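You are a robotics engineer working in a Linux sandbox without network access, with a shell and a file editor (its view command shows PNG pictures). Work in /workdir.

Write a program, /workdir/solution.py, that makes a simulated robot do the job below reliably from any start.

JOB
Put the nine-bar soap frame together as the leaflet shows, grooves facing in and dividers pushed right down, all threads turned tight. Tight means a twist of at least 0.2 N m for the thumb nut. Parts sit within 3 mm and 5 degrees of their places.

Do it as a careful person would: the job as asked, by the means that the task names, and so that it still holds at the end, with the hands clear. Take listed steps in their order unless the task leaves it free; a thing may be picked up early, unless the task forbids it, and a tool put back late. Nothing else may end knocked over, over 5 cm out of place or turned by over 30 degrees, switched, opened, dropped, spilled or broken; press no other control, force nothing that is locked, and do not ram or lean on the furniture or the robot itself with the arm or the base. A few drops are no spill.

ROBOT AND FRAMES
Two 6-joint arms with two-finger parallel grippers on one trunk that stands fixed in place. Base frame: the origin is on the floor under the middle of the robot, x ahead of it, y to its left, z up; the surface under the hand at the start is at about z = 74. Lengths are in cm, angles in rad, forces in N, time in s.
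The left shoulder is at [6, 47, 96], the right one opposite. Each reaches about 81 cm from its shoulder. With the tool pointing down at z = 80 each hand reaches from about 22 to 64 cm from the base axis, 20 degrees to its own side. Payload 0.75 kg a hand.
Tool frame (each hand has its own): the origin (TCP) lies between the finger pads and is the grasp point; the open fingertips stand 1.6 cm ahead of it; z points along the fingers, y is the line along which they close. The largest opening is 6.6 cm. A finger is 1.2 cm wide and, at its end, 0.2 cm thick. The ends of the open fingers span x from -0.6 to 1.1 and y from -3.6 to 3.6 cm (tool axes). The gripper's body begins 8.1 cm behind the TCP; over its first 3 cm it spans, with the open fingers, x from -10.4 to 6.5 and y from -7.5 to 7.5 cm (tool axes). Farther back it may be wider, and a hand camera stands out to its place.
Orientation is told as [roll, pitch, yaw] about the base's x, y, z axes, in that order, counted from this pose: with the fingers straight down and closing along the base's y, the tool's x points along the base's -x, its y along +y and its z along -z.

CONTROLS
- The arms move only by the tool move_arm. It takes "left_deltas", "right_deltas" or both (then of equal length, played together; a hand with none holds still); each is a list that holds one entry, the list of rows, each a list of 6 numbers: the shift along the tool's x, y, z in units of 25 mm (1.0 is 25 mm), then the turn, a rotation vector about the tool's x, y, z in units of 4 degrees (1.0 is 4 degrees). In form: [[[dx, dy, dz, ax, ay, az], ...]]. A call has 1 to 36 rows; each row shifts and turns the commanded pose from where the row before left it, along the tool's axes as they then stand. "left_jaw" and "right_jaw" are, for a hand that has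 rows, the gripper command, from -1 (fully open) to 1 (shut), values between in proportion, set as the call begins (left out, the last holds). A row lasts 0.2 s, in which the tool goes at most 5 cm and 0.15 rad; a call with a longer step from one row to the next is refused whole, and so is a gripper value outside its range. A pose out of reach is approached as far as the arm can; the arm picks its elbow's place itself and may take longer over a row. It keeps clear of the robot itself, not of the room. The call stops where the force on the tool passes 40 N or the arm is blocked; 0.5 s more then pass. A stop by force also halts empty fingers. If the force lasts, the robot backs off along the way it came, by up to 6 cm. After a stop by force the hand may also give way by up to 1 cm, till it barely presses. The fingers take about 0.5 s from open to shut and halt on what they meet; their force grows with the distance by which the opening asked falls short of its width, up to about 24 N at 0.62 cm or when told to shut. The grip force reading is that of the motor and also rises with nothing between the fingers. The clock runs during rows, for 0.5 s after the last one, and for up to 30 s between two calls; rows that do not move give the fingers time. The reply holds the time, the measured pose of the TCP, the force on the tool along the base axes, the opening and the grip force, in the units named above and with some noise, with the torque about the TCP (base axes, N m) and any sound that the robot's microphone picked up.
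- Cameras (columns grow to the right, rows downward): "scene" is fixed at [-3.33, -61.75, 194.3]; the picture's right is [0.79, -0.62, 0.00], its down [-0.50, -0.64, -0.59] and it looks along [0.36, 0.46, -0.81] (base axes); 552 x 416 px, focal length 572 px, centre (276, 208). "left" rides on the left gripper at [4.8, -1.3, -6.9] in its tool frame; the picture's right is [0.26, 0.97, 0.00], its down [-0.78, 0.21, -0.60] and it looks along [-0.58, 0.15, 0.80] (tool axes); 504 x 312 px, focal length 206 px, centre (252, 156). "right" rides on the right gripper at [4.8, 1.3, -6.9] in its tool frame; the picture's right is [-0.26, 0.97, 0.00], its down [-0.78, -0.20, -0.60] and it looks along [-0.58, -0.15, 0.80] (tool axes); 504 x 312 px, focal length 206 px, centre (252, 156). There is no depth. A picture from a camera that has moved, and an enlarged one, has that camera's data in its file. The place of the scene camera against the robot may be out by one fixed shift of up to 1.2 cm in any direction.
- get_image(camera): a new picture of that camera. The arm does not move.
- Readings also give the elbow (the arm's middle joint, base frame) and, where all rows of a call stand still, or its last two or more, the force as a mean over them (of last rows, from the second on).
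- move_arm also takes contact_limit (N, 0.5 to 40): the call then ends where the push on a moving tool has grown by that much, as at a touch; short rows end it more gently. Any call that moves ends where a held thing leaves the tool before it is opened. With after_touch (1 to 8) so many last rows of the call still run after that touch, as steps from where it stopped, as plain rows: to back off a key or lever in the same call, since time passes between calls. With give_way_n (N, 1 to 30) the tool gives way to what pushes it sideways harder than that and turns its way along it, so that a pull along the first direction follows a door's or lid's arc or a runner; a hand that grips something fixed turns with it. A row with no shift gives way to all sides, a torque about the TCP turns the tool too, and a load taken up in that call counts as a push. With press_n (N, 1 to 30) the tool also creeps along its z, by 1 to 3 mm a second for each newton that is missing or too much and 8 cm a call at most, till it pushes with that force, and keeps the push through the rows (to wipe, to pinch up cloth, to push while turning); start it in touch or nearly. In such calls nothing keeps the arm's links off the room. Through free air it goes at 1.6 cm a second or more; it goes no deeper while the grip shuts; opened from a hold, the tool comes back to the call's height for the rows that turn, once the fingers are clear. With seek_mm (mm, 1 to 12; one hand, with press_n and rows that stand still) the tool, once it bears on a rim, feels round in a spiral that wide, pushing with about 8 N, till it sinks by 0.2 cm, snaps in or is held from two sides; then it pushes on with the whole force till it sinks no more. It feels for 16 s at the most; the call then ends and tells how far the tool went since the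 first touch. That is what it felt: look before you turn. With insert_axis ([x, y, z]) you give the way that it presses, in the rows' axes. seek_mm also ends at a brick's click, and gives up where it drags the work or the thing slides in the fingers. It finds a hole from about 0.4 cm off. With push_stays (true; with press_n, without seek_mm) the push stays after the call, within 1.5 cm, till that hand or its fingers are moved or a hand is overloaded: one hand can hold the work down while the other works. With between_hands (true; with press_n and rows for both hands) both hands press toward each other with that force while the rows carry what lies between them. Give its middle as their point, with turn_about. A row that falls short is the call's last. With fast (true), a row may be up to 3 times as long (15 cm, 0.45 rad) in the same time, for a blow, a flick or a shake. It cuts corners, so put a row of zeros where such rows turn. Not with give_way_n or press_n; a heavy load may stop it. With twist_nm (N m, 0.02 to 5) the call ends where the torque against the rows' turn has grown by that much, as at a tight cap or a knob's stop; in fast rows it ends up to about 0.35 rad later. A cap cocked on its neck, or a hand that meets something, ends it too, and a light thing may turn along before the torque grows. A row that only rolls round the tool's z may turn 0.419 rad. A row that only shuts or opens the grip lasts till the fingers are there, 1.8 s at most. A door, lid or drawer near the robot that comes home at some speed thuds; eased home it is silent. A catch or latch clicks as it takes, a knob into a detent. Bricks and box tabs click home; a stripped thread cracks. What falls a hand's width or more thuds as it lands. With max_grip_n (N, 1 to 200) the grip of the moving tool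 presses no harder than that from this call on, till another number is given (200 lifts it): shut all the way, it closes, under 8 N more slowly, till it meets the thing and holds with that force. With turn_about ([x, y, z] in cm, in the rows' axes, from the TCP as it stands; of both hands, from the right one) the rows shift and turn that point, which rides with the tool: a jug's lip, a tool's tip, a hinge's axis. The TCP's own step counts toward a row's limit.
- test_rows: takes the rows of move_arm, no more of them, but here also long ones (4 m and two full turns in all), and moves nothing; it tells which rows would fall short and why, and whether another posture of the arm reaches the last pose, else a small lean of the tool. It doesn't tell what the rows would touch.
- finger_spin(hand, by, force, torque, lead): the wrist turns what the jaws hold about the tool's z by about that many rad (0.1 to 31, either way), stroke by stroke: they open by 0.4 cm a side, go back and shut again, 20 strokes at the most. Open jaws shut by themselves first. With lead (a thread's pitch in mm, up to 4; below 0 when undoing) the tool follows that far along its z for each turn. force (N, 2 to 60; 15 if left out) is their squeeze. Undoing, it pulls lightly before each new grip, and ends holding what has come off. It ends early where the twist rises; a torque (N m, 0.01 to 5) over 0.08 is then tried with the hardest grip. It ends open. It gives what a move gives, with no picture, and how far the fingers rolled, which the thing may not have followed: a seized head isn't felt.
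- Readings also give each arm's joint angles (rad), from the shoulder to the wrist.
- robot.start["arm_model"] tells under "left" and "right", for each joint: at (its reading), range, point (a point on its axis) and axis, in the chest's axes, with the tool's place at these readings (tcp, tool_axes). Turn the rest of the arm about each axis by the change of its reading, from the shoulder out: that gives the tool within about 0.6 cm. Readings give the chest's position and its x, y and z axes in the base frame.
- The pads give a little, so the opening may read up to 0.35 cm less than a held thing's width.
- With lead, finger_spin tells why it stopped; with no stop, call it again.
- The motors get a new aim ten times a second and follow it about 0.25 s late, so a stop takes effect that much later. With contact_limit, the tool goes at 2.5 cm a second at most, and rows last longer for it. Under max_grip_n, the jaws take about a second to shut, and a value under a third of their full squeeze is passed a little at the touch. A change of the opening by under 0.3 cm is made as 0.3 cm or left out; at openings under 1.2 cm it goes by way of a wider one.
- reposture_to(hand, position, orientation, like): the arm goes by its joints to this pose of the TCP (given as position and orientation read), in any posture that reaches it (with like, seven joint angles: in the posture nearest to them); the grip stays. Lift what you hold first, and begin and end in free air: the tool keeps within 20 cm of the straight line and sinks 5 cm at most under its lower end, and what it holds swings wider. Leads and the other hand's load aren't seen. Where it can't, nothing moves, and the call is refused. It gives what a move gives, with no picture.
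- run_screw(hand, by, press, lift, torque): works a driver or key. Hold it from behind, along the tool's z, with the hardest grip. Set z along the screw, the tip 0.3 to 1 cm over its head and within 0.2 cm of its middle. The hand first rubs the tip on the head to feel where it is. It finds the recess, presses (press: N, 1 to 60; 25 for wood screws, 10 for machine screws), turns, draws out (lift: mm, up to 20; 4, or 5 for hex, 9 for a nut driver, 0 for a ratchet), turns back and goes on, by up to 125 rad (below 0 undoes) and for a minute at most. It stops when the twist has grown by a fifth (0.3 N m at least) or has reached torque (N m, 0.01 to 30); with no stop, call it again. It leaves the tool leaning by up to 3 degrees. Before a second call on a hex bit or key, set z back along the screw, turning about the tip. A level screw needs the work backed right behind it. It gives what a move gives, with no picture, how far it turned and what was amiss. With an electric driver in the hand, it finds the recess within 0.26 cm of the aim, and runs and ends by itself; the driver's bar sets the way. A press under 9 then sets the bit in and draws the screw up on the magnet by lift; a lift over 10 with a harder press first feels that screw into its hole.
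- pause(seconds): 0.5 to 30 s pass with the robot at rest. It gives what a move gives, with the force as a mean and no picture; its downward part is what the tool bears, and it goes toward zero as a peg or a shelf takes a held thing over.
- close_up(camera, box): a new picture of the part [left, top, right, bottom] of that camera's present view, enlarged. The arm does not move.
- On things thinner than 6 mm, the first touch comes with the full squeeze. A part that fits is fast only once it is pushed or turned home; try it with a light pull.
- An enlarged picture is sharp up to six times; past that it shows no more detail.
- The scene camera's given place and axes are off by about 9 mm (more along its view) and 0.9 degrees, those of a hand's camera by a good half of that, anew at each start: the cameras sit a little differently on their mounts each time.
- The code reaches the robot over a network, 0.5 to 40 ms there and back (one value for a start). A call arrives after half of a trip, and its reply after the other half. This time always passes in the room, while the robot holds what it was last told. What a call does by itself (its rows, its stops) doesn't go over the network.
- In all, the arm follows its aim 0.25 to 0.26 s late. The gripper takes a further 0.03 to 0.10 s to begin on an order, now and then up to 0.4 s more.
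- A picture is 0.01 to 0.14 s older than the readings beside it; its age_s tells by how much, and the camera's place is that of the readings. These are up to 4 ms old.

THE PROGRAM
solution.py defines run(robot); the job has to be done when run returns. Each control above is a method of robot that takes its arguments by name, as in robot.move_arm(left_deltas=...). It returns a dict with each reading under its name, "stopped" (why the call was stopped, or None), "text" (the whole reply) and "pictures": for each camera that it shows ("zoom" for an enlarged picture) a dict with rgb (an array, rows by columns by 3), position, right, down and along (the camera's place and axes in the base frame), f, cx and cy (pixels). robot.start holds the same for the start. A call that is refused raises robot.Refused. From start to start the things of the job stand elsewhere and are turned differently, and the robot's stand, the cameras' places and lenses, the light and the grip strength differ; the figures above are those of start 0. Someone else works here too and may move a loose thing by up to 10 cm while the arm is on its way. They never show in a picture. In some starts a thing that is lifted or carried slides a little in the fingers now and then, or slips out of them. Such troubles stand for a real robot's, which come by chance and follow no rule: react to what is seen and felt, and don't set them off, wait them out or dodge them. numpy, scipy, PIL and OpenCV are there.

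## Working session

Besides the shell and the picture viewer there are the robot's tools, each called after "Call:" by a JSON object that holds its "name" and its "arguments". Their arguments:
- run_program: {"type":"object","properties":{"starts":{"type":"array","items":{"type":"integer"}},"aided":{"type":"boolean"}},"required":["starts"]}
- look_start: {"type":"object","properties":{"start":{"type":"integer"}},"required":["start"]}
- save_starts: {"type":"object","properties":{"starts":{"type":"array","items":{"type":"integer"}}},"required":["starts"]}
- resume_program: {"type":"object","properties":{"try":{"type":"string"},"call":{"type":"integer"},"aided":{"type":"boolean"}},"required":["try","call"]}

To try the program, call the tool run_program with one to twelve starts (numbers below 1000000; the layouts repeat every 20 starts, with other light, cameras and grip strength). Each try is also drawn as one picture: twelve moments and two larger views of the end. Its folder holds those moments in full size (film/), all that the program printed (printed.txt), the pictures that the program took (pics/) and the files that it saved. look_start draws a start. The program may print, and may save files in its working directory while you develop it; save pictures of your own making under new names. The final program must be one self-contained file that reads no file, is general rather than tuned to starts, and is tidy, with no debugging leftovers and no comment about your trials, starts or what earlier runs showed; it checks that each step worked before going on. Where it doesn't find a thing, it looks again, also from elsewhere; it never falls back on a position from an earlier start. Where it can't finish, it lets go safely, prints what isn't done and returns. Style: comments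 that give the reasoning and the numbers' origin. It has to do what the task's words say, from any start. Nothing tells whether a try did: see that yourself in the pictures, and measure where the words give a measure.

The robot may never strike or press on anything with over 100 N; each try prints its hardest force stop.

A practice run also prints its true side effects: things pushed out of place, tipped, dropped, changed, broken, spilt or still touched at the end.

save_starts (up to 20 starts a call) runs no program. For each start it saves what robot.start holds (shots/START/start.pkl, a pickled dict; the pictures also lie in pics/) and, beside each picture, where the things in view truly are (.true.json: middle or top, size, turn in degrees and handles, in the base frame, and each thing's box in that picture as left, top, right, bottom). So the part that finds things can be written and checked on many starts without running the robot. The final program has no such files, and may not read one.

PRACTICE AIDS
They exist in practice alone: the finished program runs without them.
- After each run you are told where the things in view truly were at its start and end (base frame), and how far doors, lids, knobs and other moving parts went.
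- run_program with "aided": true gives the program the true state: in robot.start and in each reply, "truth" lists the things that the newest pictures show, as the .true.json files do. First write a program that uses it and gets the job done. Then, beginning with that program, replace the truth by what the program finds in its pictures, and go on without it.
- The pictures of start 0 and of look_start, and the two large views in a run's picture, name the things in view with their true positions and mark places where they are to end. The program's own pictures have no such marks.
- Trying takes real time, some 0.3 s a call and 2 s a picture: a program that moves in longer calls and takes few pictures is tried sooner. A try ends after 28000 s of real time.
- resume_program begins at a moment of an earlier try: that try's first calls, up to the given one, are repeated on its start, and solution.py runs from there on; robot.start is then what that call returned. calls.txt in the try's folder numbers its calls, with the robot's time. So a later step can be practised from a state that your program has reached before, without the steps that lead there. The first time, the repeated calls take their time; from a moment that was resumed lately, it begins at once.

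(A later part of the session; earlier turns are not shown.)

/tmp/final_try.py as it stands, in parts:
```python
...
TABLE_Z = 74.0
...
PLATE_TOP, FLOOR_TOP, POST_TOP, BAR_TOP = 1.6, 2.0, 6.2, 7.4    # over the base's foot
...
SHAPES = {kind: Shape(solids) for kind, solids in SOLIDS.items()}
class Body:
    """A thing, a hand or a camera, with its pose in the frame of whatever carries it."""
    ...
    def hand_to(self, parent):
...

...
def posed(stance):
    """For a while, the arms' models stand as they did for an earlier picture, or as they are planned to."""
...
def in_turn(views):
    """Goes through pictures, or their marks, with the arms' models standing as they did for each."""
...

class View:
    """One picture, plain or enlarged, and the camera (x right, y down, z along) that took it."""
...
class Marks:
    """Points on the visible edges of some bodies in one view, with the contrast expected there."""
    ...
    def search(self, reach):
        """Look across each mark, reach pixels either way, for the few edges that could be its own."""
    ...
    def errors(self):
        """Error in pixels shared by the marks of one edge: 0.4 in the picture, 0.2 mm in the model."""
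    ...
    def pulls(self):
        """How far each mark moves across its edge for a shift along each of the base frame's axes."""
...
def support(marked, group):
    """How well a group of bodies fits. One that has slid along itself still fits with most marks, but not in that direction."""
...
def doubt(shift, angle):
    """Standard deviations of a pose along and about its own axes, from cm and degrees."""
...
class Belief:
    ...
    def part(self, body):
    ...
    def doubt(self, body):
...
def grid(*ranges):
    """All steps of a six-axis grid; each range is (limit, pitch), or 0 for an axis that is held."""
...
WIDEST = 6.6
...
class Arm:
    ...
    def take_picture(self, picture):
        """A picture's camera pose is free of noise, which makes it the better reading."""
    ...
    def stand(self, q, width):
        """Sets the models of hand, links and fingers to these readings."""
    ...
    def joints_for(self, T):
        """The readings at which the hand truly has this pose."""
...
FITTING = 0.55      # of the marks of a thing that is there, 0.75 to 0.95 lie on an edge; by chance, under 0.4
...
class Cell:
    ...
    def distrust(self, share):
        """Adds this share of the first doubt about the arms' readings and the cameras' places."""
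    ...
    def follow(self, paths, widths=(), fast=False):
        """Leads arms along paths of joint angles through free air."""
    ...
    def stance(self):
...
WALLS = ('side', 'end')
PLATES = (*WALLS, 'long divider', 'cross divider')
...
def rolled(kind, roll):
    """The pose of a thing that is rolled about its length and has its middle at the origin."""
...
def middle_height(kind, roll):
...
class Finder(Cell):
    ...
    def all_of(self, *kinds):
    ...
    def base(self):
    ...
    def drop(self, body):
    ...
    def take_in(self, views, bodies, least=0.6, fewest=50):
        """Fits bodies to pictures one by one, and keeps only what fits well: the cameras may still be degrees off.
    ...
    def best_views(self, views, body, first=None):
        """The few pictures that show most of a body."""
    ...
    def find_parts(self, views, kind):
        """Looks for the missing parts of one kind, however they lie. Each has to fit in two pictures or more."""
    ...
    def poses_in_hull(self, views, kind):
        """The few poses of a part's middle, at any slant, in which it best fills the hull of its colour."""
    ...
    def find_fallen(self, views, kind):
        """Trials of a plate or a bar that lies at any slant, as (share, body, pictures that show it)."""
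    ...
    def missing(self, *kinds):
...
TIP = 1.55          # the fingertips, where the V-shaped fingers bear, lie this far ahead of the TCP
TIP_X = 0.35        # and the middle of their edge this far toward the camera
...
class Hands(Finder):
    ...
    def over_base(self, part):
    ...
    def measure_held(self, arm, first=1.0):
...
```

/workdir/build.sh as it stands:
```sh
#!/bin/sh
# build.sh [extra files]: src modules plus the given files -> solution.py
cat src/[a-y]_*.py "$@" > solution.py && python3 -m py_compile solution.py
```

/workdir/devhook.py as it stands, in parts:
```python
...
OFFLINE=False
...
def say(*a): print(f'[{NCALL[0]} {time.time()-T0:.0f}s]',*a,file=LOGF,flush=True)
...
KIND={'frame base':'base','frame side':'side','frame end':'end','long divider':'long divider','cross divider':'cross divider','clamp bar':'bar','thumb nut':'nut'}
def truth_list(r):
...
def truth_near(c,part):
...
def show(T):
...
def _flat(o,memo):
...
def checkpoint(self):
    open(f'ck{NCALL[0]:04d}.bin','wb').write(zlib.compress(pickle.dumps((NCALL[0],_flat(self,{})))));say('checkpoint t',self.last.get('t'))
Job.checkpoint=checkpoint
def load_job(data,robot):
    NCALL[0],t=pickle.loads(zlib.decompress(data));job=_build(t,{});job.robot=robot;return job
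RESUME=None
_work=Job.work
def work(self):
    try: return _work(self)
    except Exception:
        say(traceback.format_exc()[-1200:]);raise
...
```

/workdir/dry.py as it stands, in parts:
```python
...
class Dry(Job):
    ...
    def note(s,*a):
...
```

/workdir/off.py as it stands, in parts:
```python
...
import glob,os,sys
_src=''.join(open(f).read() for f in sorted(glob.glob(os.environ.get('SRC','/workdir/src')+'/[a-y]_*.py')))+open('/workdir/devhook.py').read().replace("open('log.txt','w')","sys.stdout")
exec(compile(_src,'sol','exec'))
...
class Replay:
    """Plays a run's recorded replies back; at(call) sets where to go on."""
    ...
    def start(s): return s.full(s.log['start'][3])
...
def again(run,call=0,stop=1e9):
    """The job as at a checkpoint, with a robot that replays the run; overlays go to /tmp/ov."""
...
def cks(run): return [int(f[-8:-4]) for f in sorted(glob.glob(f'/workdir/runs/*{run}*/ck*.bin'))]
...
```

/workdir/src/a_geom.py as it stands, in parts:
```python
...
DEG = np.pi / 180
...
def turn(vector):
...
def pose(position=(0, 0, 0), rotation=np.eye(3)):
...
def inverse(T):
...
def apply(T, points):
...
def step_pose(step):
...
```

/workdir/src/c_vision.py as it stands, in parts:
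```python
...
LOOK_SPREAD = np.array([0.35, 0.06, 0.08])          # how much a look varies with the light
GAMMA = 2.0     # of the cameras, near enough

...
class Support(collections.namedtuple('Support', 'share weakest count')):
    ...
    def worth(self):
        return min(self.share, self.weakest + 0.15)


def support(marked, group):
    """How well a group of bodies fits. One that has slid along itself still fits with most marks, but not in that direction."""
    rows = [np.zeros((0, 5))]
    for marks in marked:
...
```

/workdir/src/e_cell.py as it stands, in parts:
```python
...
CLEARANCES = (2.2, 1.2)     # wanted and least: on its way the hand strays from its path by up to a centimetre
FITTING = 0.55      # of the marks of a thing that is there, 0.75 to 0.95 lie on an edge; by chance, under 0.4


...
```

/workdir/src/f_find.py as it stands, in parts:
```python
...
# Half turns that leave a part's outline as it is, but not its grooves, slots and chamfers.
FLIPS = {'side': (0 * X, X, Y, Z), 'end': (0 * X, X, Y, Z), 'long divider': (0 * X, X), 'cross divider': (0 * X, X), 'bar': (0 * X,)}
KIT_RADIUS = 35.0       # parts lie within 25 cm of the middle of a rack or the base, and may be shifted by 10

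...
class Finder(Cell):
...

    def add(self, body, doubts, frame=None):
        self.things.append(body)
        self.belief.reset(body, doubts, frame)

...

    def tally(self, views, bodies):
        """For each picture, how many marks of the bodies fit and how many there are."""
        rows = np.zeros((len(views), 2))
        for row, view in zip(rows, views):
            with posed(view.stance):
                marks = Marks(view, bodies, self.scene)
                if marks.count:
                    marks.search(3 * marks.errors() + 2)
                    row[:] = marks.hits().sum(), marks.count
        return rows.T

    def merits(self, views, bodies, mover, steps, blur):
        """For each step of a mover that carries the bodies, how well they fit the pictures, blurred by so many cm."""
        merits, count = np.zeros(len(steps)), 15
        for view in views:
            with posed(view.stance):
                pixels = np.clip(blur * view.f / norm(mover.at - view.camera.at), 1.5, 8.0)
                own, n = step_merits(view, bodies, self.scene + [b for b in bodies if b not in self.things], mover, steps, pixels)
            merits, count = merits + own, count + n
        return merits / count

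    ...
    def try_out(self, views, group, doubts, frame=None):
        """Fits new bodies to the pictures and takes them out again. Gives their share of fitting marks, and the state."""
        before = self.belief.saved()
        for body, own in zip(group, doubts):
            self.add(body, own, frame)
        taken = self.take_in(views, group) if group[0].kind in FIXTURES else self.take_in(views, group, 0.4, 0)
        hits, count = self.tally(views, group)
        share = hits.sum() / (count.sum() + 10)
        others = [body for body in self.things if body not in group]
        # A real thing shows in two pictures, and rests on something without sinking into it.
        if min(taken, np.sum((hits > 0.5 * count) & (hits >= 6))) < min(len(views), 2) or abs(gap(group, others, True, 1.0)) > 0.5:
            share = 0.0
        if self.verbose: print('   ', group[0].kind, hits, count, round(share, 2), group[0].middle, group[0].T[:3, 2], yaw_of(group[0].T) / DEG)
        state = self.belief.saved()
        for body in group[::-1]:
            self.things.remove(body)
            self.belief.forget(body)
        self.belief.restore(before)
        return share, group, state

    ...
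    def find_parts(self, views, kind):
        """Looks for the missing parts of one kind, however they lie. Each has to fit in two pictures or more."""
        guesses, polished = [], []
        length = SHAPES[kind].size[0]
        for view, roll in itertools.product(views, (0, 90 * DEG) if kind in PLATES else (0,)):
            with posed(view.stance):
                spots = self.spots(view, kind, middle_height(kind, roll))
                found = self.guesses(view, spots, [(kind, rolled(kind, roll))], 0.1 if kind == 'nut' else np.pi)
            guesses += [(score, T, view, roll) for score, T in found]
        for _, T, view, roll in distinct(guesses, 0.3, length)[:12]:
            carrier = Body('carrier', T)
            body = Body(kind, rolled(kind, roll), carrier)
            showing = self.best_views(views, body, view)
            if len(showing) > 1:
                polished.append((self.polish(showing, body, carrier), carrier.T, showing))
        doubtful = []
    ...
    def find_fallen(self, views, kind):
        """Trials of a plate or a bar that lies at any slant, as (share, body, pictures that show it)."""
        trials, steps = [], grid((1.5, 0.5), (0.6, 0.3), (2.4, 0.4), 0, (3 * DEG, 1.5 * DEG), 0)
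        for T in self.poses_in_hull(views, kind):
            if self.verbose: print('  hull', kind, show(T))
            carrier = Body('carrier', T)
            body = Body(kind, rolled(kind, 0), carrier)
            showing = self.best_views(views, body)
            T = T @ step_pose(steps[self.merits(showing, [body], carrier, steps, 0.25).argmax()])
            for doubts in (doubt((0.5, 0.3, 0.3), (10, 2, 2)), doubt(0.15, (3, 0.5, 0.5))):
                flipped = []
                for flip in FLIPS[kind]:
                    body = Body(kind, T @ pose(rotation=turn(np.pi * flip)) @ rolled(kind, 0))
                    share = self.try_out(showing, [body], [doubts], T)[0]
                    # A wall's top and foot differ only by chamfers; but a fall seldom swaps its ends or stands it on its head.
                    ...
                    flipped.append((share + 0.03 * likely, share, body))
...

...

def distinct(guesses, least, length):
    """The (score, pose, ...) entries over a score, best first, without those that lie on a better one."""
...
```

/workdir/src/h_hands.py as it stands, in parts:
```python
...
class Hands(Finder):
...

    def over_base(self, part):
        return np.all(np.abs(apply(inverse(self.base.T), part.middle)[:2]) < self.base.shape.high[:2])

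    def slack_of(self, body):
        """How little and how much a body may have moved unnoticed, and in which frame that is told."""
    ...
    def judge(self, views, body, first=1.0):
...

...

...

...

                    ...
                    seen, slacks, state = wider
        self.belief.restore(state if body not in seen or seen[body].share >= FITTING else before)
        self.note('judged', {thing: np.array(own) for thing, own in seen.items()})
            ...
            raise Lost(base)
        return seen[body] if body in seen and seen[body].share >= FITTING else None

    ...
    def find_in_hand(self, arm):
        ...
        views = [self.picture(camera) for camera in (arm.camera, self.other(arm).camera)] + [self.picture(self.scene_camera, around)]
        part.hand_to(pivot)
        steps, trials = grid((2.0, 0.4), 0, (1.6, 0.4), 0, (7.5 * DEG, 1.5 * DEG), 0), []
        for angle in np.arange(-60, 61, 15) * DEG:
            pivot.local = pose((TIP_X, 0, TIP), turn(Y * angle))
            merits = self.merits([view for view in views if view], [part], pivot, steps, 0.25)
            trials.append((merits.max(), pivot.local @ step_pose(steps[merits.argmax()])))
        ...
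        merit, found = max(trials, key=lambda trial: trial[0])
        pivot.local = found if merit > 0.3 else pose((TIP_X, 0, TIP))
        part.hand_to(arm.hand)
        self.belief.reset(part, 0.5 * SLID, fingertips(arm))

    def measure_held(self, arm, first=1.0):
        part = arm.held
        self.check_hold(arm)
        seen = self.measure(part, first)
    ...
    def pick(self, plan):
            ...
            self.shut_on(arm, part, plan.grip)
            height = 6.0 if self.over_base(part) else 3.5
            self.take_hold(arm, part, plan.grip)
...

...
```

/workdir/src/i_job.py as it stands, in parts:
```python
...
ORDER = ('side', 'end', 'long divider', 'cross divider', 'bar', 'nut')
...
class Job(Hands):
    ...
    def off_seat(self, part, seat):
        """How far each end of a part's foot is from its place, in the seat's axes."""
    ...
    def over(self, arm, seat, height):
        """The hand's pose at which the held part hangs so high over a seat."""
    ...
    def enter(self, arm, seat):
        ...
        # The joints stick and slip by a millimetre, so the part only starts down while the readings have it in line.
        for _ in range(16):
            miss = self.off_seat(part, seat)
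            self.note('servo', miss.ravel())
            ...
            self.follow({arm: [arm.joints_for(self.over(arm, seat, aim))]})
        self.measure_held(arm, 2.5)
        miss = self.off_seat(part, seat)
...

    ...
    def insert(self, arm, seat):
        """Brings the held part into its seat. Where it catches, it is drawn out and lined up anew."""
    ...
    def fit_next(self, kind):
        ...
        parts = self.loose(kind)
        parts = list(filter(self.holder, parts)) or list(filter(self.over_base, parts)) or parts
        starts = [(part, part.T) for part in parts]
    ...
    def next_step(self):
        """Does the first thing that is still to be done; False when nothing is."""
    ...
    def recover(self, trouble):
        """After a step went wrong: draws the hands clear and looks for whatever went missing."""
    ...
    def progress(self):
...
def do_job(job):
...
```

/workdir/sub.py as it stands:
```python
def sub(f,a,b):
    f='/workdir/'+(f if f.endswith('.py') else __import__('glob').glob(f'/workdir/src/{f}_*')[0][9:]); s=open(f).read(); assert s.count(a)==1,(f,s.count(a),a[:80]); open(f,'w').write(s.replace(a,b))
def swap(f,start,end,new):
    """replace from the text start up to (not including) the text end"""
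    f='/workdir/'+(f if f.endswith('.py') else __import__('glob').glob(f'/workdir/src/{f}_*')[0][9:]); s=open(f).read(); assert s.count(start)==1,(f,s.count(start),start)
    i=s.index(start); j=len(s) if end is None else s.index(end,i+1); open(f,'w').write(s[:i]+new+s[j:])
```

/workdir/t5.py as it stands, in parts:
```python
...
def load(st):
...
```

View /workdir/view/a.png

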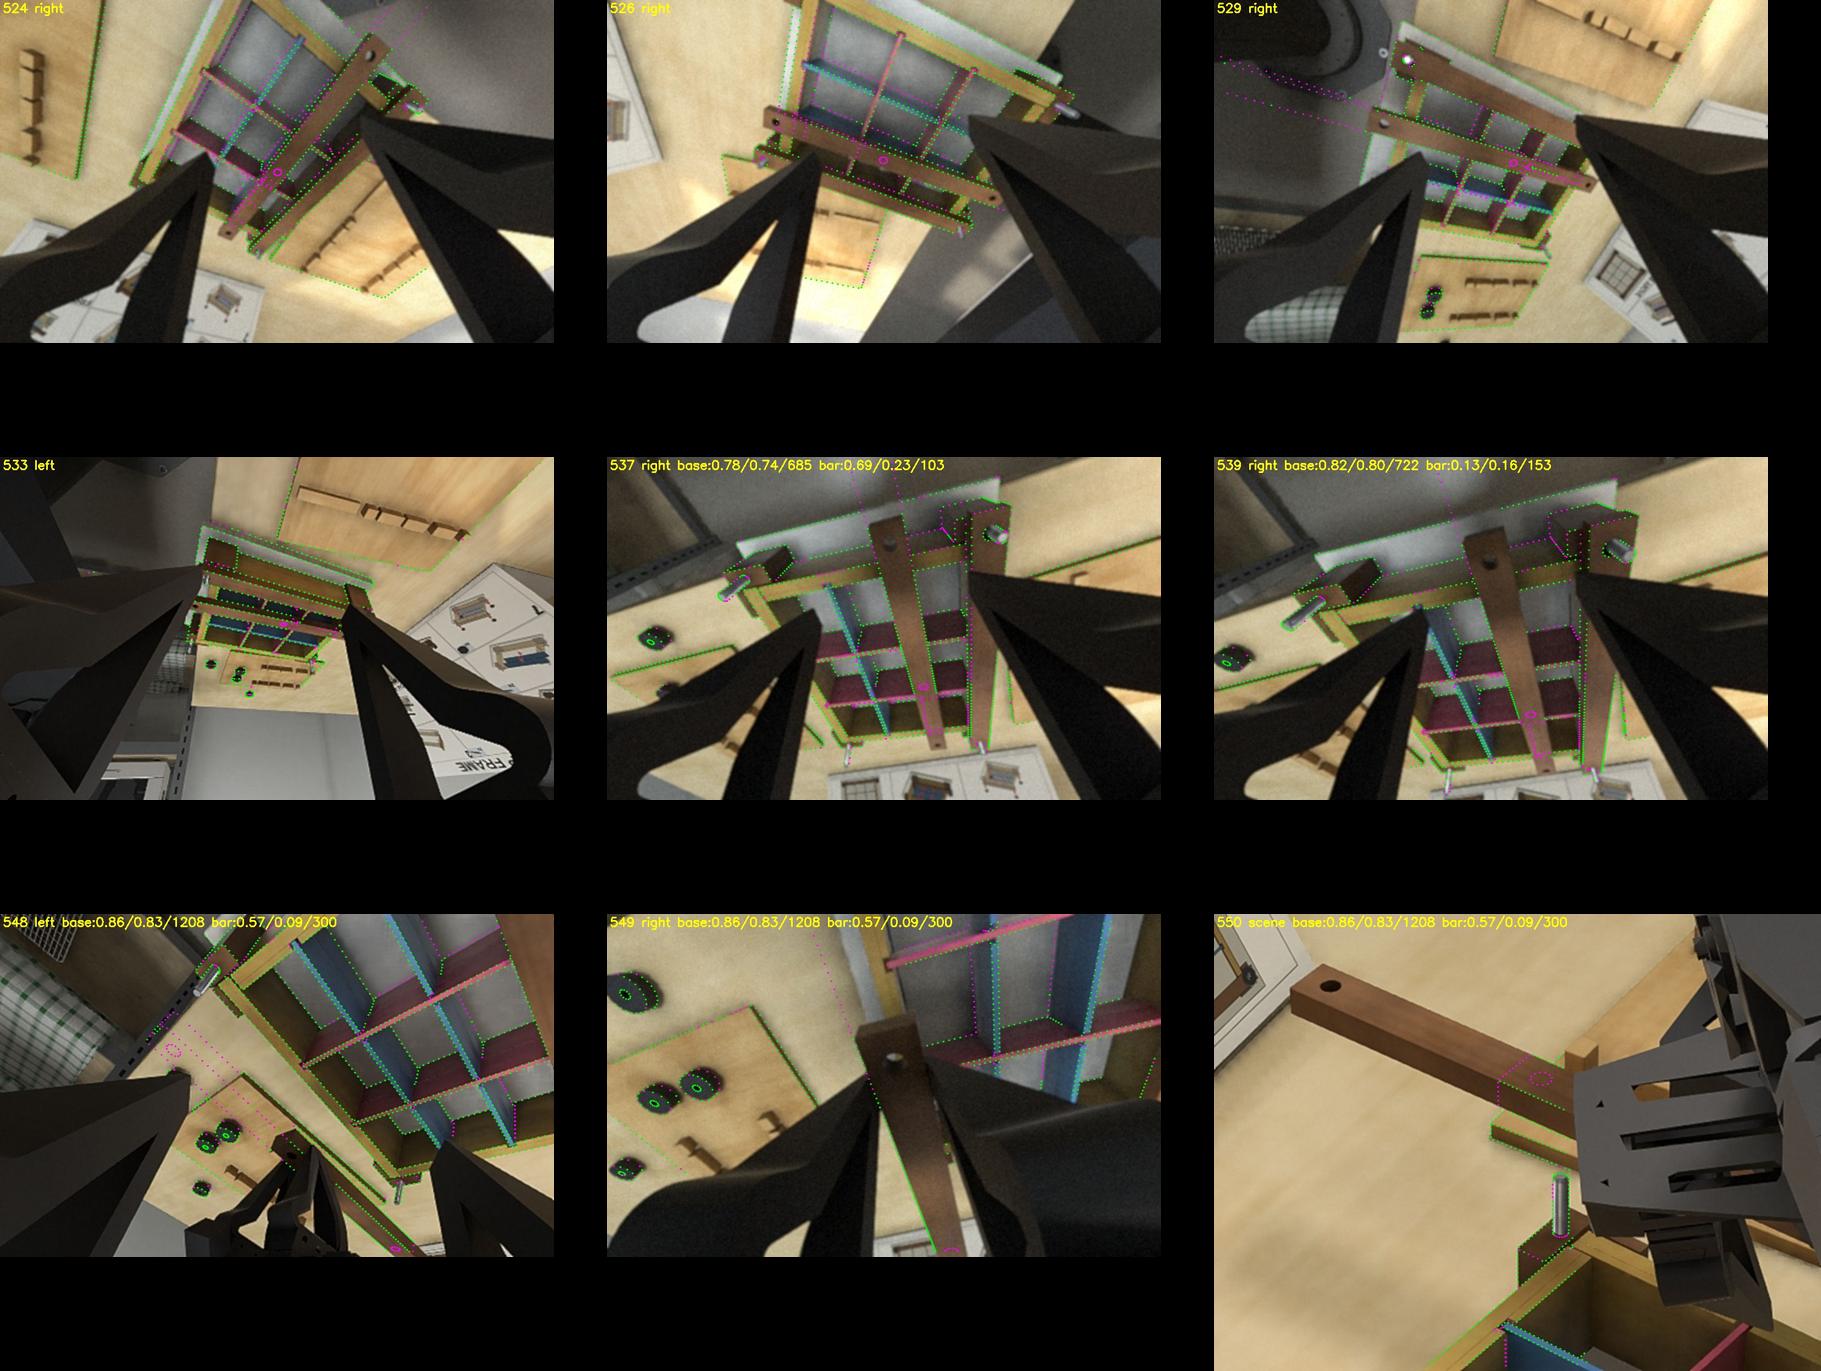

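```bash
cd /workdir && export OPENBLAS_NUM_THREADS=1; cat > views.py <<'E'
# views.py: helper: the job at a trouble, with the pictures that its relocation took
from off import *
import off
def at_trouble(run,call):
    """state just after the trouble at that call (cached)"""
    r=Replay(run);p=f'{r.dir}/tr{call:04d}.bin'
    os.makedirs('/tmp/ov',exist_ok=True);os.chdir('/tmp/ov')
    if not os.path.exists(p):
        src=f'/workdir/old/src_{run[:3]}'
        os.system(f'cd /workdir; SRC={src} python3 t12.py {run} {max(c for c in cks(run) if c<call)} {call} > /dev/null')
    j=load_job(open(p,'rb').read(),r)
    for k,v in dict(heading={},searches=0).items(): j.__dict__.setdefault(k,v)
    return j,r
def recorded_views(j,r,last):
    cams={v:k for k,v in j.cameras.items()};views=[]
    while NCALL[0]<last:
        e=r.log[NCALL[0]+1]
        if e[1] in('get_image','close_up'):
            p=list(j.call(e[1],**e[2])['pictures'].values())[0];cam=cams[e[2]['camera']]
            for arm in j.arms:
                if arm.camera is cam: arm.take_picture(p)
            views.append(View(p,cam,j.stance()));views[-1].n=NCALL[0]
        else: j.call(e[1])
    return views
def truth(j,kind): return [(t['centre'],t['yaw'],t['tilt']) for t in truth_list(j.last) if KIND.get(t['name'])==kind]
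def case(run,call,last):
    j,r=at_trouble(run,call);lost=j.lost or next(a.held for a in j.arms if a.held)
    for a in j.arms:
        if a.held is lost: lost.hand_to(None);a.held=None
    j.seated[lost.kind]=[None if p is lost else p for p in j.seated[lost.kind]]
    j.drop(lost);j.distrust(.08);views=recorded_views(j,r,last);j.take_in(views,j.things)
    return j,views,lost
E
cat > t12.py <<'E'
# t12.py run ck call: replays with the run's code up to the trouble at that call, and saves the state
from off import *
import off
run,c,call=sys.argv[1],int(sys.argv[2]),int(sys.argv[3])
j=again(run,c);pending=None
while True:
    try:
        if pending: e,pending=pending,None;j.recover(e)
        j.next_step()
    except Trouble as e:
        print('TROUBLE',e);pending=e
        if NCALL[0]>=call:
            j.lost=getattr(e,'part',None) or (getattr(e,'parts',[]) or [None])[0];j.checkpoint();os.system(f'cp /tmp/ov/ck{NCALL[0]:04d}.bin {j.robot.dir}/tr{NCALL[0]:04d}.bin');break
E
cat > /tmp/q.py <<'E'
import sys;sys.path.insert(0,'/workdir')
from views import *
j,views,lost=case('031_start129',521,531)
print(truth(j,'bar'));Cell.verbose=True
j.find_parts(views,'bar')
E
python3 - < /tmp/q.py 2>&1 | cut -c1-170
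```

```text
[([45.7, 4.2, 80.8], -5.0, 0), ([44.7, -0.9, 80.8], 177.0, 0)]
  hull bar [45.22 -1.07 80.97] [  6.66 141.1  111.56]
    bar [61. 24. 27.] [125. 110. 120.] 0.0 [44.28 -1.11 81.2 ] [ 0.03  1.   -0.04] 178.18809862350744
    bar [57. 53. 23.] [127. 111. 102.] 0.0 [44.29 -1.15 81.04] [ 0.02  0.99 -0.13] 178.62761234558795
```

```bash
cd /workdir && cat > lg.sh <<'E'
#!/bin/sh
# lg.sh run from to
awk -F'[][ ]' -v a=$2 -v b=$3 '$2>=a && $2<=b' runs/$1/log.txt | grep -v -E "servo|twist" | sed 's/array//g; s/  */ /g; s/ [0-9]*s\]/]/; s/np.float64//g' | cut -c1-150
E
./lg.sh 031_start136 555 600; echo; ./lg.sh 031_start120 405 450;  echo; ./lg.sh 031_start133 400 440; python3 - <<'E'
import re,glob,numpy as np,collections
d=collections.defaultdict(list)
for f in glob.glob('/workdir/runs/03[01]_*/log.txt'):
    if any(s in f for s in('129','102','117')): continue
    for l in open(f):
        if 'judged' in l:
            for k,v in re.findall(r'([a-z ]+): array\(\[([^\]]*)\]',l): d[k.strip()].append([float(x) for x in v.split(',')]+[f[14:26]+l.split()[0]])
for k,v in d.items():
    w=np.array([x[1] for x in v]);print(k,len(v),np.percentile(w,[0.2,1,5,50]).round(2),[x for x in v if x[1]<.42 and x[0]>=.55][:8])
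E
```

```text
[557] judged {base: ([ 0.86, 0.85, 642. ]), nut: ([ 0.94, 0.93, 187. ])}
[557] over nut [-0.07 -0.04 1.89 -0.07 -0.04 1.89]
[572] stopped: stopped in row 4 (right hand): the force on the tool passed its limit at 40 N (the readings are from after the stop); the commanded pos
[572] TROUBLE the arm was stopped: stopped in row 4 (right hand): the force on the tool passed its limit at 40 N (the readings are from after the stop
[574] plan nut right 0.0 True [0.37 0.06 2.01] [-16.72 179.08 0.06]
[576] stand by left 0.61 True
[579] wider nut [ 0.56 0.38 161. ] [ 0.88 0.84 165. ]
[579] judged {base: ([ 0.82, 0.77, 417. ]), nut: ([ 0.88, 0.84, 165. ])}
[579] over nut [ 0.08 -0.16 5.08 0.08 -0.16 5.08]
[582] judged {base: ([ 0.89, 0.87, 508. ]), nut: ([ 0.9 , 0.89, 152. ])}
[582] over nut [ 0.08 -0.05 2.14 0.08 -0.05 2.14]
[587] judged {base: ([ 0.83, 0.8 , 557. ]), nut: ([ 0.8 , 0.78, 147. ])}
[587] entered [-0.04 0.01 0.65 -0.04 0.01 0.65]
[593] judged {base: ([ 0.89, 0.85, 597. ]), nut: ([ 0.87, 0.78, 195. ])}
[593] seated nut [ 0. -0.01 0.65 0. -0.01 0.65] TRUE [30.3, -14.5, 82.8] y-31.0 t0
[593] checkpoint t 1041.5
[593] plan nut left 0.0 True [ 0.25 -0.25 2.1 ] [ 68.88 166.3 0. ]
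[595] judged {base: ([ 0.86, 0.81, 247. ]), nut: ([ 0.99, 0.9 , 42. ])}
[597] judged {base: ([ 0.95, 0.86, 134. ]), nut: ([ 0.98, 0.93, 44. ])}

[406] judged {base: ([ 0.91, 0.9 , 176. ]), bar: ([ 0.98, 0.94, 131. ])}
[408] judged {base: ([ 0.87, 0.85, 105. ]), bar: ([ 0.95, 0.94, 155. ])}
[412] shut bar 1.98 [-0.05 0.05 -0.08] [-0.02 -0.12 0.09]
[415] stand by right 0.78 True
[419] judged {base: ([ 0.85, 0.82, 1917. ]), bar: ([ 0.95, 0.94, 608. ])}
[419] over bar [0.16 0.26 5.09 0.16 0.13 4.9 ]
[423] judged {base: ([ 0.87, 0.82, 1984. ]), bar: ([ 0.95, 0.94, 564. ])}
[423] over bar [-0.01 0.17 2.88 -0.01 0.07 2.92]
[423] TROUBLE the bar has turned in the fingers so that it cannot be put in
[425] plan bar left 11.2 False [-1.61 0.1 2.28] [175.13 -0.09 12.07]
[426] stand by right 0.81 True
[429] judged {base: ([ 0.88, 0.84, 2205. ]), bar: ([ 0.96, 0.96, 512. ])}
[438] judged {base: ([ 0.88, 0.84, 2584. ]), bar: ([ 0.92, 0.91, 595. ])}
[438] put down bar [38.89 4.86 80.83] TRUE [38.5, 4.5, 80.8] y-180.0 t0
[438] checkpoint t 764.4
[438] plan bar right 2.4 True [-2.76 0. 1.81] [178.25 0. 25.05]
[444] judged {base: ([ 0.86, 0.74, 436. ]), bar: ([ 0.92, 0.9 , 63. ])}
[446] judged {base: ([ 0.85, 0.76, 433. ]), bar: ([ 0.94, 0.92, 82. ])}

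[400] judged {base: ([ 0.93, 0.87, 43. ]), bar: ([ 0.91, 0.89, 87. ])}
[402] judged {bar: ([ 0.99, 0.94, 75. ])}
[406] shut bar 1.96 [-0.02 0.02 -0.09] [-0.11 -0.03 0.1 ]
[409] stand by right 0.78 True
[413] judged {base: ([ 0.84, 0.82, 1467. ]), bar: ([ 0.94, 0.93, 397. ])}
[413] over bar [-0.1 -0.05 5.32 -0.1 0.14 5.64]
[417] judged {base: ([ 0.84, 0.82, 1431. ]), bar: ([ 0.94, 0.89, 405. ])}
[417] over bar [-0.04 0.08 2.7 -0.03 0.03 2.86]
[417] TROUBLE the bar has turned in the fingers so that it cannot be put in
[419] plan bar left 15.7 False [-3.78 -0.12 2.2 ] [-172.46 0.58 -24.54]
[421] stand by right 0.78 True
[425] wider bar [ 0.25 0.1 366. ] [ 0.79 0.77 334. ]
[425] judged {base: ([ 0.82, 0.76, 1518. ]), bar: ([ 0.79, 0.77, 334. ])}
[434] judged {base: ([ 0.81, 0.78, 2196. ]), bar: ([ 0.81, 0.79, 486. ])}
[434] put down bar [43.98 -2.37 80.84] TRUE [43.5, -2.6, 80.8] y90.0 t0
[434] checkpoint t 753.4
[434] plan bar right 3.8 True [2.93 0. 1.77] [ -0. -157. -0.]
[438] judged {base: ([ 0.84, 0.74, 589. ]), bar: ([ 0.92, 0.89, 61. ])}
[440] judged {base: ([ 0.85, 0.78, 615. ]), bar: ([ 0.89, 0.87, 53. ])}
base 2137 [0.52 0.59 0.67 0.82] []
bar 346 [0.56 0.63 0.74 0.93] []
side 310 [0.16 0.51 0.63 0.81] []
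end 308 [0.35 0.55 0.62 0.82] []
long divider 260 [0.52 0.54 0.6  0.8 ] []
cross divider 258 [0.21 0.3  0.6  0.78] []
nut 798 [0.03 0.49 0.67 0.84] []
```

```bash
cd /workdir && awk -F'[][ ]' '$2>=540 && $2<=572' runs/031_start136/log.txt | sed 's/array//g; s/  */ /g' | cut -c1-130; python3 - <<'E'
import pickle
f=open('/workdir/runs/031_start136/replies.pkl','rb')
while True:
    try: e=pickle.load(f)
    except EOFError: break
    if 557<=e[0]<=573 and e[1]!='start' and 'right_wrist_force' in e[3]:
        r=e[3];print(e[0],r['right_position'],r['right_wrist_force'],r['right_grip_width'],[t['centre'] for t in r.get('truth',[]) if t['name']=='thumb nut' and t['centre'][2]>82])
E
```

```text
[542 1449s] shut nut 2.44 [ 0.04 0.08 -0.04] [-0.04 0.03 0.22]
[545 1461s] stand by left 0.71 True
[548 1466s] judged {base: ([ 0.88, 0.85, 527. ]), nut: ([ 0.96, 0.94, 188. ])}
[548 1466s] over nut [ 0.14 -0.13 4.54 0.14 -0.13 4.54]
[551 1472s] judged {base: ([ 0.87, 0.85, 664. ]), nut: ([ 0.94, 0.93, 192. ])}
[551 1472s] over nut [0.04 0.08 1.6 0.04 0.08 1.6 ]
[554 1478s] judged {base: ([ 0.87, 0.84, 665. ]), nut: ([ 0.94, 0.92, 185. ])}
[554 1478s] over nut [0. 0.09 1.57 0. 0.09 1.57]
[557 1487s] judged {base: ([ 0.86, 0.85, 642. ]), nut: ([ 0.94, 0.93, 187. ])}
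[557 1487s] over nut [-0.07 -0.04 1.89 -0.07 -0.04 1.89]
[557 1487s] servo [-0.07 -0.04 1.89 -0.07 -0.04 1.89]
[558 1488s] servo [-0. 0.03 1.69 -0. 0.03 1.69]
[559 1489s] servo [0.14 0.04 1.5 0.14 0.04 1.5 ]
[560 1490s] servo [0.18 0.03 1.49 0.18 0.03 1.49]
[561 1491s] servo [0.12 0.03 1.51 0.12 0.03 1.51]
[562 1493s] servo [0.21 0.01 1.51 0.21 0.01 1.51]
[563 1494s] servo [0.22 0.01 1.5 0.22 0.01 1.5 ]
[564 1495s] servo [0.21 0.02 1.51 0.21 0.02 1.51]
[565 1496s] servo [0.2 0.01 1.51 0.2 0.01 1.51]
[566 1497s] servo [0.19 0. 1.5 0.19 0. 1.5 ]
[567 1499s] servo [ 0.18 -0. 1.51 0.18 -0. 1.51]
[568 1500s] servo [0.18 0.01 1.49 0.18 0.01 1.49]
[569 1501s] servo [0.17 0.01 1.48 0.17 0.01 1.48]
[570 1502s] servo [0.15 0.01 1.48 0.15 0.01 1.48]
[571 1503s] servo [0.17 0.03 1.36 0.17 0.03 1.36]
[572 1505s] stopped: stopped in row 4 (right hand): the force on the tool passed its limit at 40 N (the readings are from after th
[572 1505s] TROUBLE the arm was stopped: stopped in row 4 (right hand): the force on the tool passed its limit at 40 N (the readin
558 [46.79, -14.75, 85.13] [-4.8, -3.7, -0.6] 2.42 [[46.4, -14.5, 83.8]]
559 [46.9, -14.68, 84.94] [5.9, 4.8, 4.9] 2.42 [[46.6, -14.5, 83.6]]
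560 [46.93, -14.67, 84.93] [-2.3, -0.7, 5.8] 2.42 [[46.6, -14.4, 83.6]]
561 [46.89, -14.7, 84.95] [-3.3, -2.7, 2.8] 2.42 [[46.6, -14.5, 83.6]]
562 [46.97, -14.67, 84.95] [-2.9, -2.7, 7.8] 2.42 [[46.6, -14.4, 83.6]]
563 [46.97, -14.67, 84.94] [0.7, 1.5, 11.8] 2.42 [[46.6, -14.4, 83.6]]
564 [46.96, -14.67, 84.95] [-3.3, -2.9, 8.6] 2.42 [[46.6, -14.4, 83.6]]
565 [46.96, -14.68, 84.95] [-0.9, -0.6, 12.2] 2.42 [[46.6, -14.4, 83.6]]
566 [46.95, -14.69, 84.94] [1.0, -0.1, 15.6] 2.42 [[46.6, -14.4, 83.6]]
567 [46.95, -14.7, 84.95] [-2.0, -2.2, 15.9] 2.42 [[46.6, -14.4, 83.6]]
568 [46.94, -14.68, 84.93] [-1.3, -1.4, 18.3] 2.42 [[46.6, -14.4, 83.6]]
569 [46.94, -14.7, 84.92] [3.4, 2.0, 21.4] 2.42 [[46.6, -14.4, 83.6]]
570 [46.92, -14.7, 84.92] [-6.7, -4.3, 17.2] 2.42 [[46.6, -14.4, 83.5]]
571 [46.93, -14.67, 84.8] [0.4, 1.7, 22.7] 2.42 [[46.6, -14.4, 83.5]]
572 [46.74, -14.78, 83.68] [1.2, 1.2, 6.1] 2.42 [[46.4, -14.6, 82.8]]
573 [46.73, -14.78, 83.69] [2.0, 2.3, 2.4] 2.42 [[46.4, -14.6, 82.8]]
```

```bash
cd /workdir && python3 - <<'E'
import pickle,glob,re
for d in sorted(glob.glob('runs/0[23]*')):
    try: L=open(d+'/log.txt').read()
    except: continue
    cs=[(int(m[0]),m[1]) for m in re.findall(r'\[(\d+) \d+s\] stopped: stopped in row \d+ \((\w+) hand\): the held',L)]
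    if not cs: continue
    try: f=open(d+'/replies.pkl','rb')
    except: print(d,cs);continue
    log={}
    while True:
        try: e=pickle.load(f)
        except EOFError: break
        log[e[0]]=e
    for c,h in cs:
        sh=[(int(a),k) for a,k in re.findall(r'\[(\d+) \d+s\] shut ([a-z ]+) ',L) if int(a)<c][-1]
        print(d[5:],c,sh,log[sh[0]][3][h+'_position'],log[c][3][h+'_position'],round(log[c][3]['t']-log[sh[0]][3]['t'],1),len(log[c][2][h+'_deltas'][0]))
        name={'bar':'clamp bar','side':'frame side','end':'frame end','nut':'thumb nut'}.get(sh[1],sh[1])
        for k in (sh[0],c+12):
            print('     ',[(t['centre'],t['yaw'],t['tilt']) for t in log[k][3].get('truth',[]) if t['name']==name])
E
python3 - <<'E'
import re,glob,collections
st=collections.Counter()
for f in glob.glob('/workdir/runs/031_*/log.txt'):
    run=[];kind=''
    for l in open(f):
        if '] over ' in l: kind=l.split('] over ')[1].split(' [')[0];run=[]
        if 'servo' in l:
            v=[float(x) for x in l.split('servo [')[1].split(']')[0].split()];run.append(min(v[2],v[5]))
        if 'entered' in l:
            E={'side':4.6,'end':4.6,'bar':2.6,'nut':1.4}.get(kind,4.2);n=m=0
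            for a,b in zip(run,run[1:]):
                n=n+1 if a<E+.15 and b>a-.05 else 0;m=max(m,n)
            st[kind,m]+=1
print(sorted(st.items()))
E
```

```text
runs/022_start20 [(752, 'left')]
028_start65 118 (117, 'side') [54.49, 19.43, 78.67] [54.39, 19.45, 82.05] 2.1 7
      [([25.1, -13.6, 77.9], 89.0, 0), ([54.6, 14.5, 77.1], -92.0, 1)]
      [([25.1, -13.6, 77.9], 89.0, 0), ([54.5, 14.7, 77.1], -92.0, 0)]
029_start91 665 (662, 'nut') [45.76, -14.51, 83.81] [46.76, -15.57, 83.87] 4.6 5
      [([45.9, -14.6, 82.2], -96.0, 0), ([29.6, 8.8, 82.8], 120.0, 0), ([45.7, 9.0, 82.8], 155.0, 0), ([29.8, -14.8, 82.8], 120.0, 0)]
      [([46.0, -14.2, 82.2], -110.0, 0), ([29.4, 9.0, 82.8], 121.0, 0), ([45.5, 9.4, 82.8], 155.0, 0), ([29.9, -14.6, 82.8], 121.0, 0)]
029_start91 751 (746, 'nut') [46.52, -12.79, 83.72] [47.09, -13.85, 83.6] 6.6 5
      [([46.6, -13.0, 82.2], -119.0, 0), ([29.0, 9.5, 82.8], 123.0, 0), ([45.0, 10.6, 82.8], 158.0, 0), ([30.5, -14.0, 82.8], 123.0, 0)]
      [([47.4, -12.0, 82.2], -117.0, 0), ([28.8, 9.7, 82.8], 126.0, 0), ([44.8, 11.5, 82.8], 160.0, 0), ([31.4, -13.8, 82.8], 126.0, 0)]
030_start109 426 (425, 'bar') [41.11, 0.71, 81.97] [41.05, 0.72, 87.71] 3.1 10
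      [([44.5, 4.2, 80.8], -5.0, 0), ([44.1, -0.7, 80.8], 175.0, 0)]
      [([44.5, 4.2, 80.8], -5.0, 0), ([43.7, -0.8, 80.8], 176.0, 0)]
031_start129 264 (263, 'long divider') [54.48, 26.44, 78.35] [54.48, 26.51, 81.56] 2.0 7
      [([45.3, -1.3, 78.1], 175.0, 0), ([55.1, 22.6, 76.9], -86.0, 0)]
      [([45.3, -1.3, 78.1], 175.0, 0), ([55.2, 23.0, 76.9], -86.0, 7)]
031_start129 521 (520, 'bar') [43.77, 0.78, 82.23] [43.67, 0.8, 87.68] 2.7 10
      [([45.7, 4.2, 80.8], -5.0, 0), ([45.3, -0.6, 80.8], 176.0, 0)]
      [([45.7, 4.2, 80.8], -5.0, 0), ([44.7, -0.9, 80.8], 177.0, 0)]
031_start136 109 (108, 'side') [54.31, 33.42, 79.47] [54.23, 33.41, 82.73] 2.1 7
      [([53.8, 29.4, 77.1], -93.0, 0), ([30.4, -2.7, 77.9], 90.0, 0)]
      [([53.7, 29.5, 77.1], -93.0, 0), ([30.4, -2.7, 77.9], 90.0, 0)]
031_start136 434 (433, 'bar') [37.85, 30.1, 77.49] [37.76, 30.01, 81.13] 1.7 7
      [([41.9, 30.1, 76.2], -93.0, 0), ([37.9, 30.3, 76.2], -93.0, 0)]
      [([41.9, 30.1, 76.2], -93.0, 0), ([34.1, 30.4, 75.0], -91.0, 153)]
031_start138 34 (32, 'bar') [32.72, 18.26, 77.49] [27.64, 22.31, 78.95] 4.1 7
      [([36.6, 22.2, 76.2], -92.0, 0), ([32.4, 18.3, 76.2], 92.0, 0)]
      [([36.6, 22.2, 76.2], -92.0, 0), ([27.8, 21.7, 74.6], 91.0, 0)]
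031_start138 477 (476, 'bar') [35.8, -3.61, 81.91] [35.76, -3.78, 87.28] 2.5 10
      [([35.2, 4.9, 80.8], 0.0, 0), ([35.1, -3.2, 80.8], 180.0, 0)]
      [([35.2, 4.9, 80.8], 0.0, 0), ([35.0, -3.6, 80.8], -180.0, 0)]
[(('bar', 0), 32), (('bar', 3), 1), (('cross divider', 0), 25), (('cross divider', 1), 1), (('end', 0), 25), (('long divider', 0), 25), (('nut', 0), 38), (('nut', 1), 2), (('nut', 2), 1), (('nut', 4), 1), (('nut', 5), 1), (('nut', 9), 1), (('side', 0), 23), (('side', 1), 4)]
```

```bash
cd /workdir && cat > /tmp/p.py <<'E'
from sub import *
swap('f',"    def tally(self","    def merits(self",'''    def marks_of(self, views, bodies):
        """The bodies' marks in each picture, checked against it as they stand."""
        marked = []
        for view in in_turn(views):
            marks = Marks(view, bodies, self.scene)
            if marks.count:
                marks.search(3 * marks.errors() + 2)
                marks.hit, marks.pull = marks.hits(), marks.pulls()
            marked.append(marks)
        return marked

    def tally(self, views, bodies):
        """For each picture, how many marks of the bodies fit and how many there are."""
        return tally_of(self.marks_of(views, bodies))

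''')
sub('f',"""        hits, count = self.tally(views, group)
        share = hits.sum() / (count.sum() + 10)
        others""","""        marked = self.marks_of(views, group)
        hits, count = tally_of(marked)
        share = min(hits.sum() / (count.sum() + 10), 2 * support([marks for marks in marked if marks.count], group).weakest)
        others""")
sub('f',"def distinct(guesses","""def tally_of(marked):
    return np.reshape([(marks.hit.sum() if marks.count else 0, marks.count) for marks in marked], (-1, 2)).T


def distinct(guesses""")
sub('c',"""        return min(self.share, self.weakest + 0.15)
""","""        return min(self.share, self.weakest + 0.15)

    @property
    def fits(self):
        return self.share >= FITTING and self.weakest >= 0.6 * FITTING
""")
sub('e',"FITTING = 0.55      # of the marks of a thing that is there, 0.75 to 0.95 lie on an edge; by chance, under 0.4\n","")
sub('c',"GAMMA = 2.0 ","FITTING = 0.55      # of the marks of a thing that is there, 0.75 to 0.95 lie on an edge; by chance, under 0.4\nGAMMA = 2.0 ")
sub('h',"state if body not in seen or seen[body].share >= FITTING else before","state if body not in seen or seen[body].fits else before")
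sub('h',"seen[body] if body in seen and seen[body].share >= FITTING else None","seen[body] if body in seen and seen[body].fits else None")
# guesses on top of the frame
sub('f',"""        for view, roll in itertools.product(views, (0, 90 * DEG) if kind in PLATES else (0,)):
            with posed(view.stance):
                spots = self.spots(view, kind, middle_height(kind, roll))
""","""        built = any(wall.parent is self.base for wall in self.all_of(*WALLS))
        for view, roll in itertools.product(views, (0, 90 * DEG) if kind in PLATES else (0,)):
            with posed(view.stance):
                spots = self.spots(view, kind, middle_height(kind, roll))
                if built:
                    # What lies on top of the frame is seen against its floor, 4 cm farther down.
                    on_top = self.spots(view, kind, middle_height(kind, roll), TABLE_Z + POST_TOP)
                    spots = np.vstack([spots, on_top[self.over_base(on_top)]])
""")
sub('h',"""    def over_base(self, part):
        return np.all(np.abs(apply(inverse(self.base.T), part.middle)[:2]) < self.base.shape.high[:2])

""","")
sub('f',"    def add(self, body","""    def over_base(self, points):
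        return np.all(np.abs(apply(inverse(self.base.T), points)[..., :2]) < self.base.shape.high[:2], axis=-1)

    def add(self, body""")
sub('h',"self.over_base(part)","self.over_base(part.middle)")
sub('i',"list(filter(self.holder, parts)) or list(filter(self.over_base, parts)) or parts","list(filter(self.holder, parts)) or [part for part in parts if self.over_base(part.middle)] or parts")
swap('f',"        trials, steps = [], grid((1.5","            for doubts in (doubt((0.5",'''        trials, high = [], SHAPES[kind].size[2] / 2 + 0.3
        steps = grid((1.5, 0.5), (0.9, 0.3), (high, high / 5), (10 * DEG, 10 * DEG), (2 * DEG, 2 * DEG), (2 * DEG, 2 * DEG))
        for T in self.poses_in_hull(views, kind):
            if self.verbose: print('  hull', kind, show(T))
            # The hull tells well where the part's length runs, but only roughly how it is rolled about that.
            rolls = []
            for roll in np.arange(6) * 30 * DEG:
                carrier = Body('carrier', T @ pose(rotation=turn(X * roll)))
                body = Body(kind, rolled(kind, 0), carrier)
                showing = self.best_views(views, body)
                merits = self.merits(showing, [body], carrier, steps, 0.25)
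                rolls.append((merits.max(), carrier.T @ step_pose(steps[merits.argmax()]), showing))
            if self.verbose: print('  rolls', np.array([r[0] for r in rolls]))
            _, T, showing = max(rolls, key=cost_of)
''')
sub('h',"""        pivot.local = found if merit > 0.3 else pose((TIP_X, 0, TIP))
        part.hand_to(arm.hand)
""","""        pivot.local = found if merit > 0.3 else pose((TIP_X, 0, TIP))
        part.hand_to(arm.hand)
        slides = grid((part.shape.size[0] / 2, 0.25), 0, 0, 0, 0, 0)
        merits = self.merits(views, [part], part, slides, 0.25)
        if merits.max() > max(merit, 0.3) + 0.05:
            part.local = part.local @ step_pose(slides[merits.argmax()])
""")
sub('h',"""        part.hand_to(pivot)
""","""        views = list(filter(None, views))
        part.hand_to(pivot)
""")
sub('h',"self.merits([view for view in views if view], [part], pivot","self.merits(views, [part], pivot")
swap('i',"        for _ in range(16):\n            miss","        self.measure_held(arm, 2.5)",'''        heights = [np.inf] * 3
        for _ in range(16):
            miss = self.off_seat(part, seat)
            self.note('servo', miss.ravel())
            height, in_line = miss[:, 2].min(), np.abs(miss[:, :2]).max() < 0.09
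            sinking = in_line or height < entry + 0.15
            heights = heights + [height] if sinking else [np.inf] * 3
            # Each step that is blocked adds to the push, so three of them are enough.
            if miss[:, 2].max() < inside or sinking and height > heights[-4] - 0.08:
                break
            self.follow({arm: [arm.joints_for(self.over(arm, seat, height - 0.5 if sinking else entry + 0.4))]})
''')
E
python3 - < /tmp/p.py; export OPENBLAS_NUM_THREADS=1;  time python3 - < /tmp/q.py 2>&1 | cut -c1-170;  cat > /tmp/q2.py <<'E'
import sys;sys.path.insert(0,'/workdir')
from views import *
for run,c,last in (('031_start129',521,531),('031_start136',434,453),('031_start129',264,278),('031_start138',477,486),('030_start102',144,155)):
    j,views,lost=case(run,c,last)
    print(run,len(views),truth(j,lost.kind));Cell.verbose=False;t0=time.time()
    for s,b,_ in j.find_fallen(views,lost.kind): print('  ',round(s,2),b.middle,b.T[:3,0],b.T[:3,2])
    print('  ',round(time.time()-t0))
E
python3 - < /tmp/q2.py 2>&1 | cut -c1-170
```

```text
[([45.7, 4.2, 80.8], -5.0, 0), ([44.7, -0.9, 80.8], 177.0, 0)]
  guess bar 0.52 [44.36 -1.13 81.46]
    bar [125 106 112] [131 138 145] 0.81 [44.2  -1.1  80.85] [-0.  0.  1.] -3.3835075432901753
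  guess bar 0.34 [ 43.1  -10.83  79.96]
031_start129 4 [([45.7, 4.2, 80.8], -5.0, 0), ([44.7, -0.9, 80.8], 177.0, 0)]
   0.81 [44.2  -1.1  80.85] [-1.    0.06 -0.  ] [ 0.    0.01 -1.  ]
   12
031_start136 4 [([41.9, 30.1, 76.2], -93.0, 0), ([34.1, 30.4, 75.0], -91.0, 153)]
   0.0 [34.12 30.92 75.  ] [ 0.  1. -0.] [ 0.43 -0.   -0.9 ]
   12
031_start129 4 [([45.3, -1.3, 78.1], 175.0, 0), ([55.2, 23.0, 76.9], -86.0, 7)]
   0.82 [54.78 22.75 76.91] [-0.06  1.   -0.  ] [0.11 0.01 0.99]
   8
031_start138 4 [([35.2, 4.9, 80.8], 0.0, 0), ([35.0, -3.6, 80.8], -180.0, 0)]
   0.87 [35.7  -3.47 80.82] [1. 0. 0.] [ 0.  0. -1.]
   0.89 [35.69 -3.5  80.83] [-1. -0. -0.] [ 0.   -0.01 -1.  ]
   23
030_start102 3 [([46.5, -2.4, 80.3], -91.0, 10), ([30.4, -2.2, 77.9], 89.0, 0)]
   0.79 [46.05 -2.19 80.42] [ 0.01  0.98 -0.18] [-0.01  0.18  0.98]
   0.79 [46.05 -2.19 80.42] [ 0.01  0.98 -0.18] [-0.01  0.18  0.98]
   26
real	0m11.929s
user	0m11.627s
sys	0m0.315s
```

```bash
cd /workdir && cat > /tmp/p.py <<'E'
from sub import *
swap('f',"FLIPS = {","KIT_RADIUS","FLIPS = dict.fromkeys((*PLATES, 'bar'), (0 * X, X)) | dict.fromkeys(WALLS, (0 * X, X, Y, Z))\n")
E
python3 - < /tmp/p.py; cat > drops.py <<'E'


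# ---- practice only: lets parts go on purpose, to try the recovery ----
import sys
DROP=dict(rng=None,left={},last=None,p=0.5,rows=(5,26),kinds=ORDER,tighten=False)
_take_hold=Hands.take_hold
def take_hold(self,arm,part,grip):
    _take_hold(self,arm,part,grip);rng=DROP['rng']
    key=self.progress()
    go=rng.random()<DROP['p'] and DROP['last']!=key and part.kind in DROP['kinds']
    DROP['left'][arm.name]=int(rng.integers(*DROP['rows'])) if go else None
Hands.take_hold=take_hold
_call2=Cell.call
def call2(self,control,**k):
    names=[sys._getframe(i).f_code.co_name for i in range(1,5)]
    for arm in self.arms:
        n=DROP['left'].get(arm.name)
        if control=='move_arm' and arm.held and n is not None and arm.name+'_deltas' in k and ('pick' in names or 'travel' in names):
            rows=k[arm.name+'_deltas'][0]
            if len(rows)<n: DROP['left'][arm.name]=n-len(rows);continue
            DROP['left'][arm.name]=None;DROP['last']=self.progress()
            _call2(self,control,**{**k,arm.name+'_deltas':[rows[:max(n,1)]]})
            say('DROP',arm.held.kind,arm.held.middle)
            still=[[[0.]*6]*3]
            _call2(self,control,**{arm.name+'_deltas':still,arm.name+'_jaw':float(np.clip(1-2*(arm.width+.9)/WIDEST,-1,1))})
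            r=_call2(self,control,**{arm.name+'_deltas':still,arm.name+'_jaw':1.0})
            return {**r,'stopped':'dropped on purpose'}
    return _call2(self,control,**k)
Cell.call=call2
_relocate=Job.relocate
def relocate(self,lost):
    old=list(self.things);_relocate(self,lost)
    for b in self.things:
        if b not in old: say('FOUND',b.kind,b.middle,'x',b.T[:3,0],'z',b.T[:3,2],truth_near(self,b))
    if self.missing(lost.kind): say('NOTFOUND',[(t['centre'],t['yaw'],t['tilt']) for t in truth_list(self.last) if KIND.get(t['name'])==lost.kind])
Job.relocate=relocate
def experiment(job):
    DROP['rng']=np.random.default_rng(int(abs(sum(job.robot.start['left_position']))*1000))
    if not DROP['tighten']: Job.tighten=lambda self,nut,seat:self.tight.append(nut)
    do_job(job)
E
cat > /tmp/p.py <<'E'
from sub import *
sub('devhook.py',"Job.checkpoint=checkpoint\n","""Job.checkpoint=checkpoint
_recover=Job.recover
def recover(self,trouble):
    self.lost=(getattr(trouble,'parts',[]) or [None])[0]
    if not OFFLINE: open(f'tr{NCALL[0]:04d}.bin','wb').write(zlib.compress(pickle.dumps((NCALL[0],_flat(self,{})))))
    _recover(self,trouble)
Job.recover=recover
""")
E
python3 - < /tmp/p.py; ./build.sh devhook.py drops.py; cp -r src old/src_032; export OPENBLAS_NUM_THREADS=1; timeout 500 python3 t5.py 20 41 49
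```

```text
20 36s s87 s87 l85 r85 l71 r83 l81 l82 l77 r85 r79 r89 err 0.62 missing [] ['nut err 1.1 tilt 36/0']
41 32s s92 s91 l90 r88 l79 r76 l86 r88 l85 r83 l86 r92 err 0.83 missing [] ['long divider err 1.0 tilt 1/0', 'long divider err 1.0 tilt 2/0', 'side err 1.0 tilt 1/0', 'side err 1.1 tilt 1/0', 'bar err 0.9 tilt 2/7']
49 48s s79 s88 l75 r82 l72 r77 l80 r82 l83 r81 l85 r93 err 0.83 missing [] ['nut err 1.1 tilt 0/0']
```

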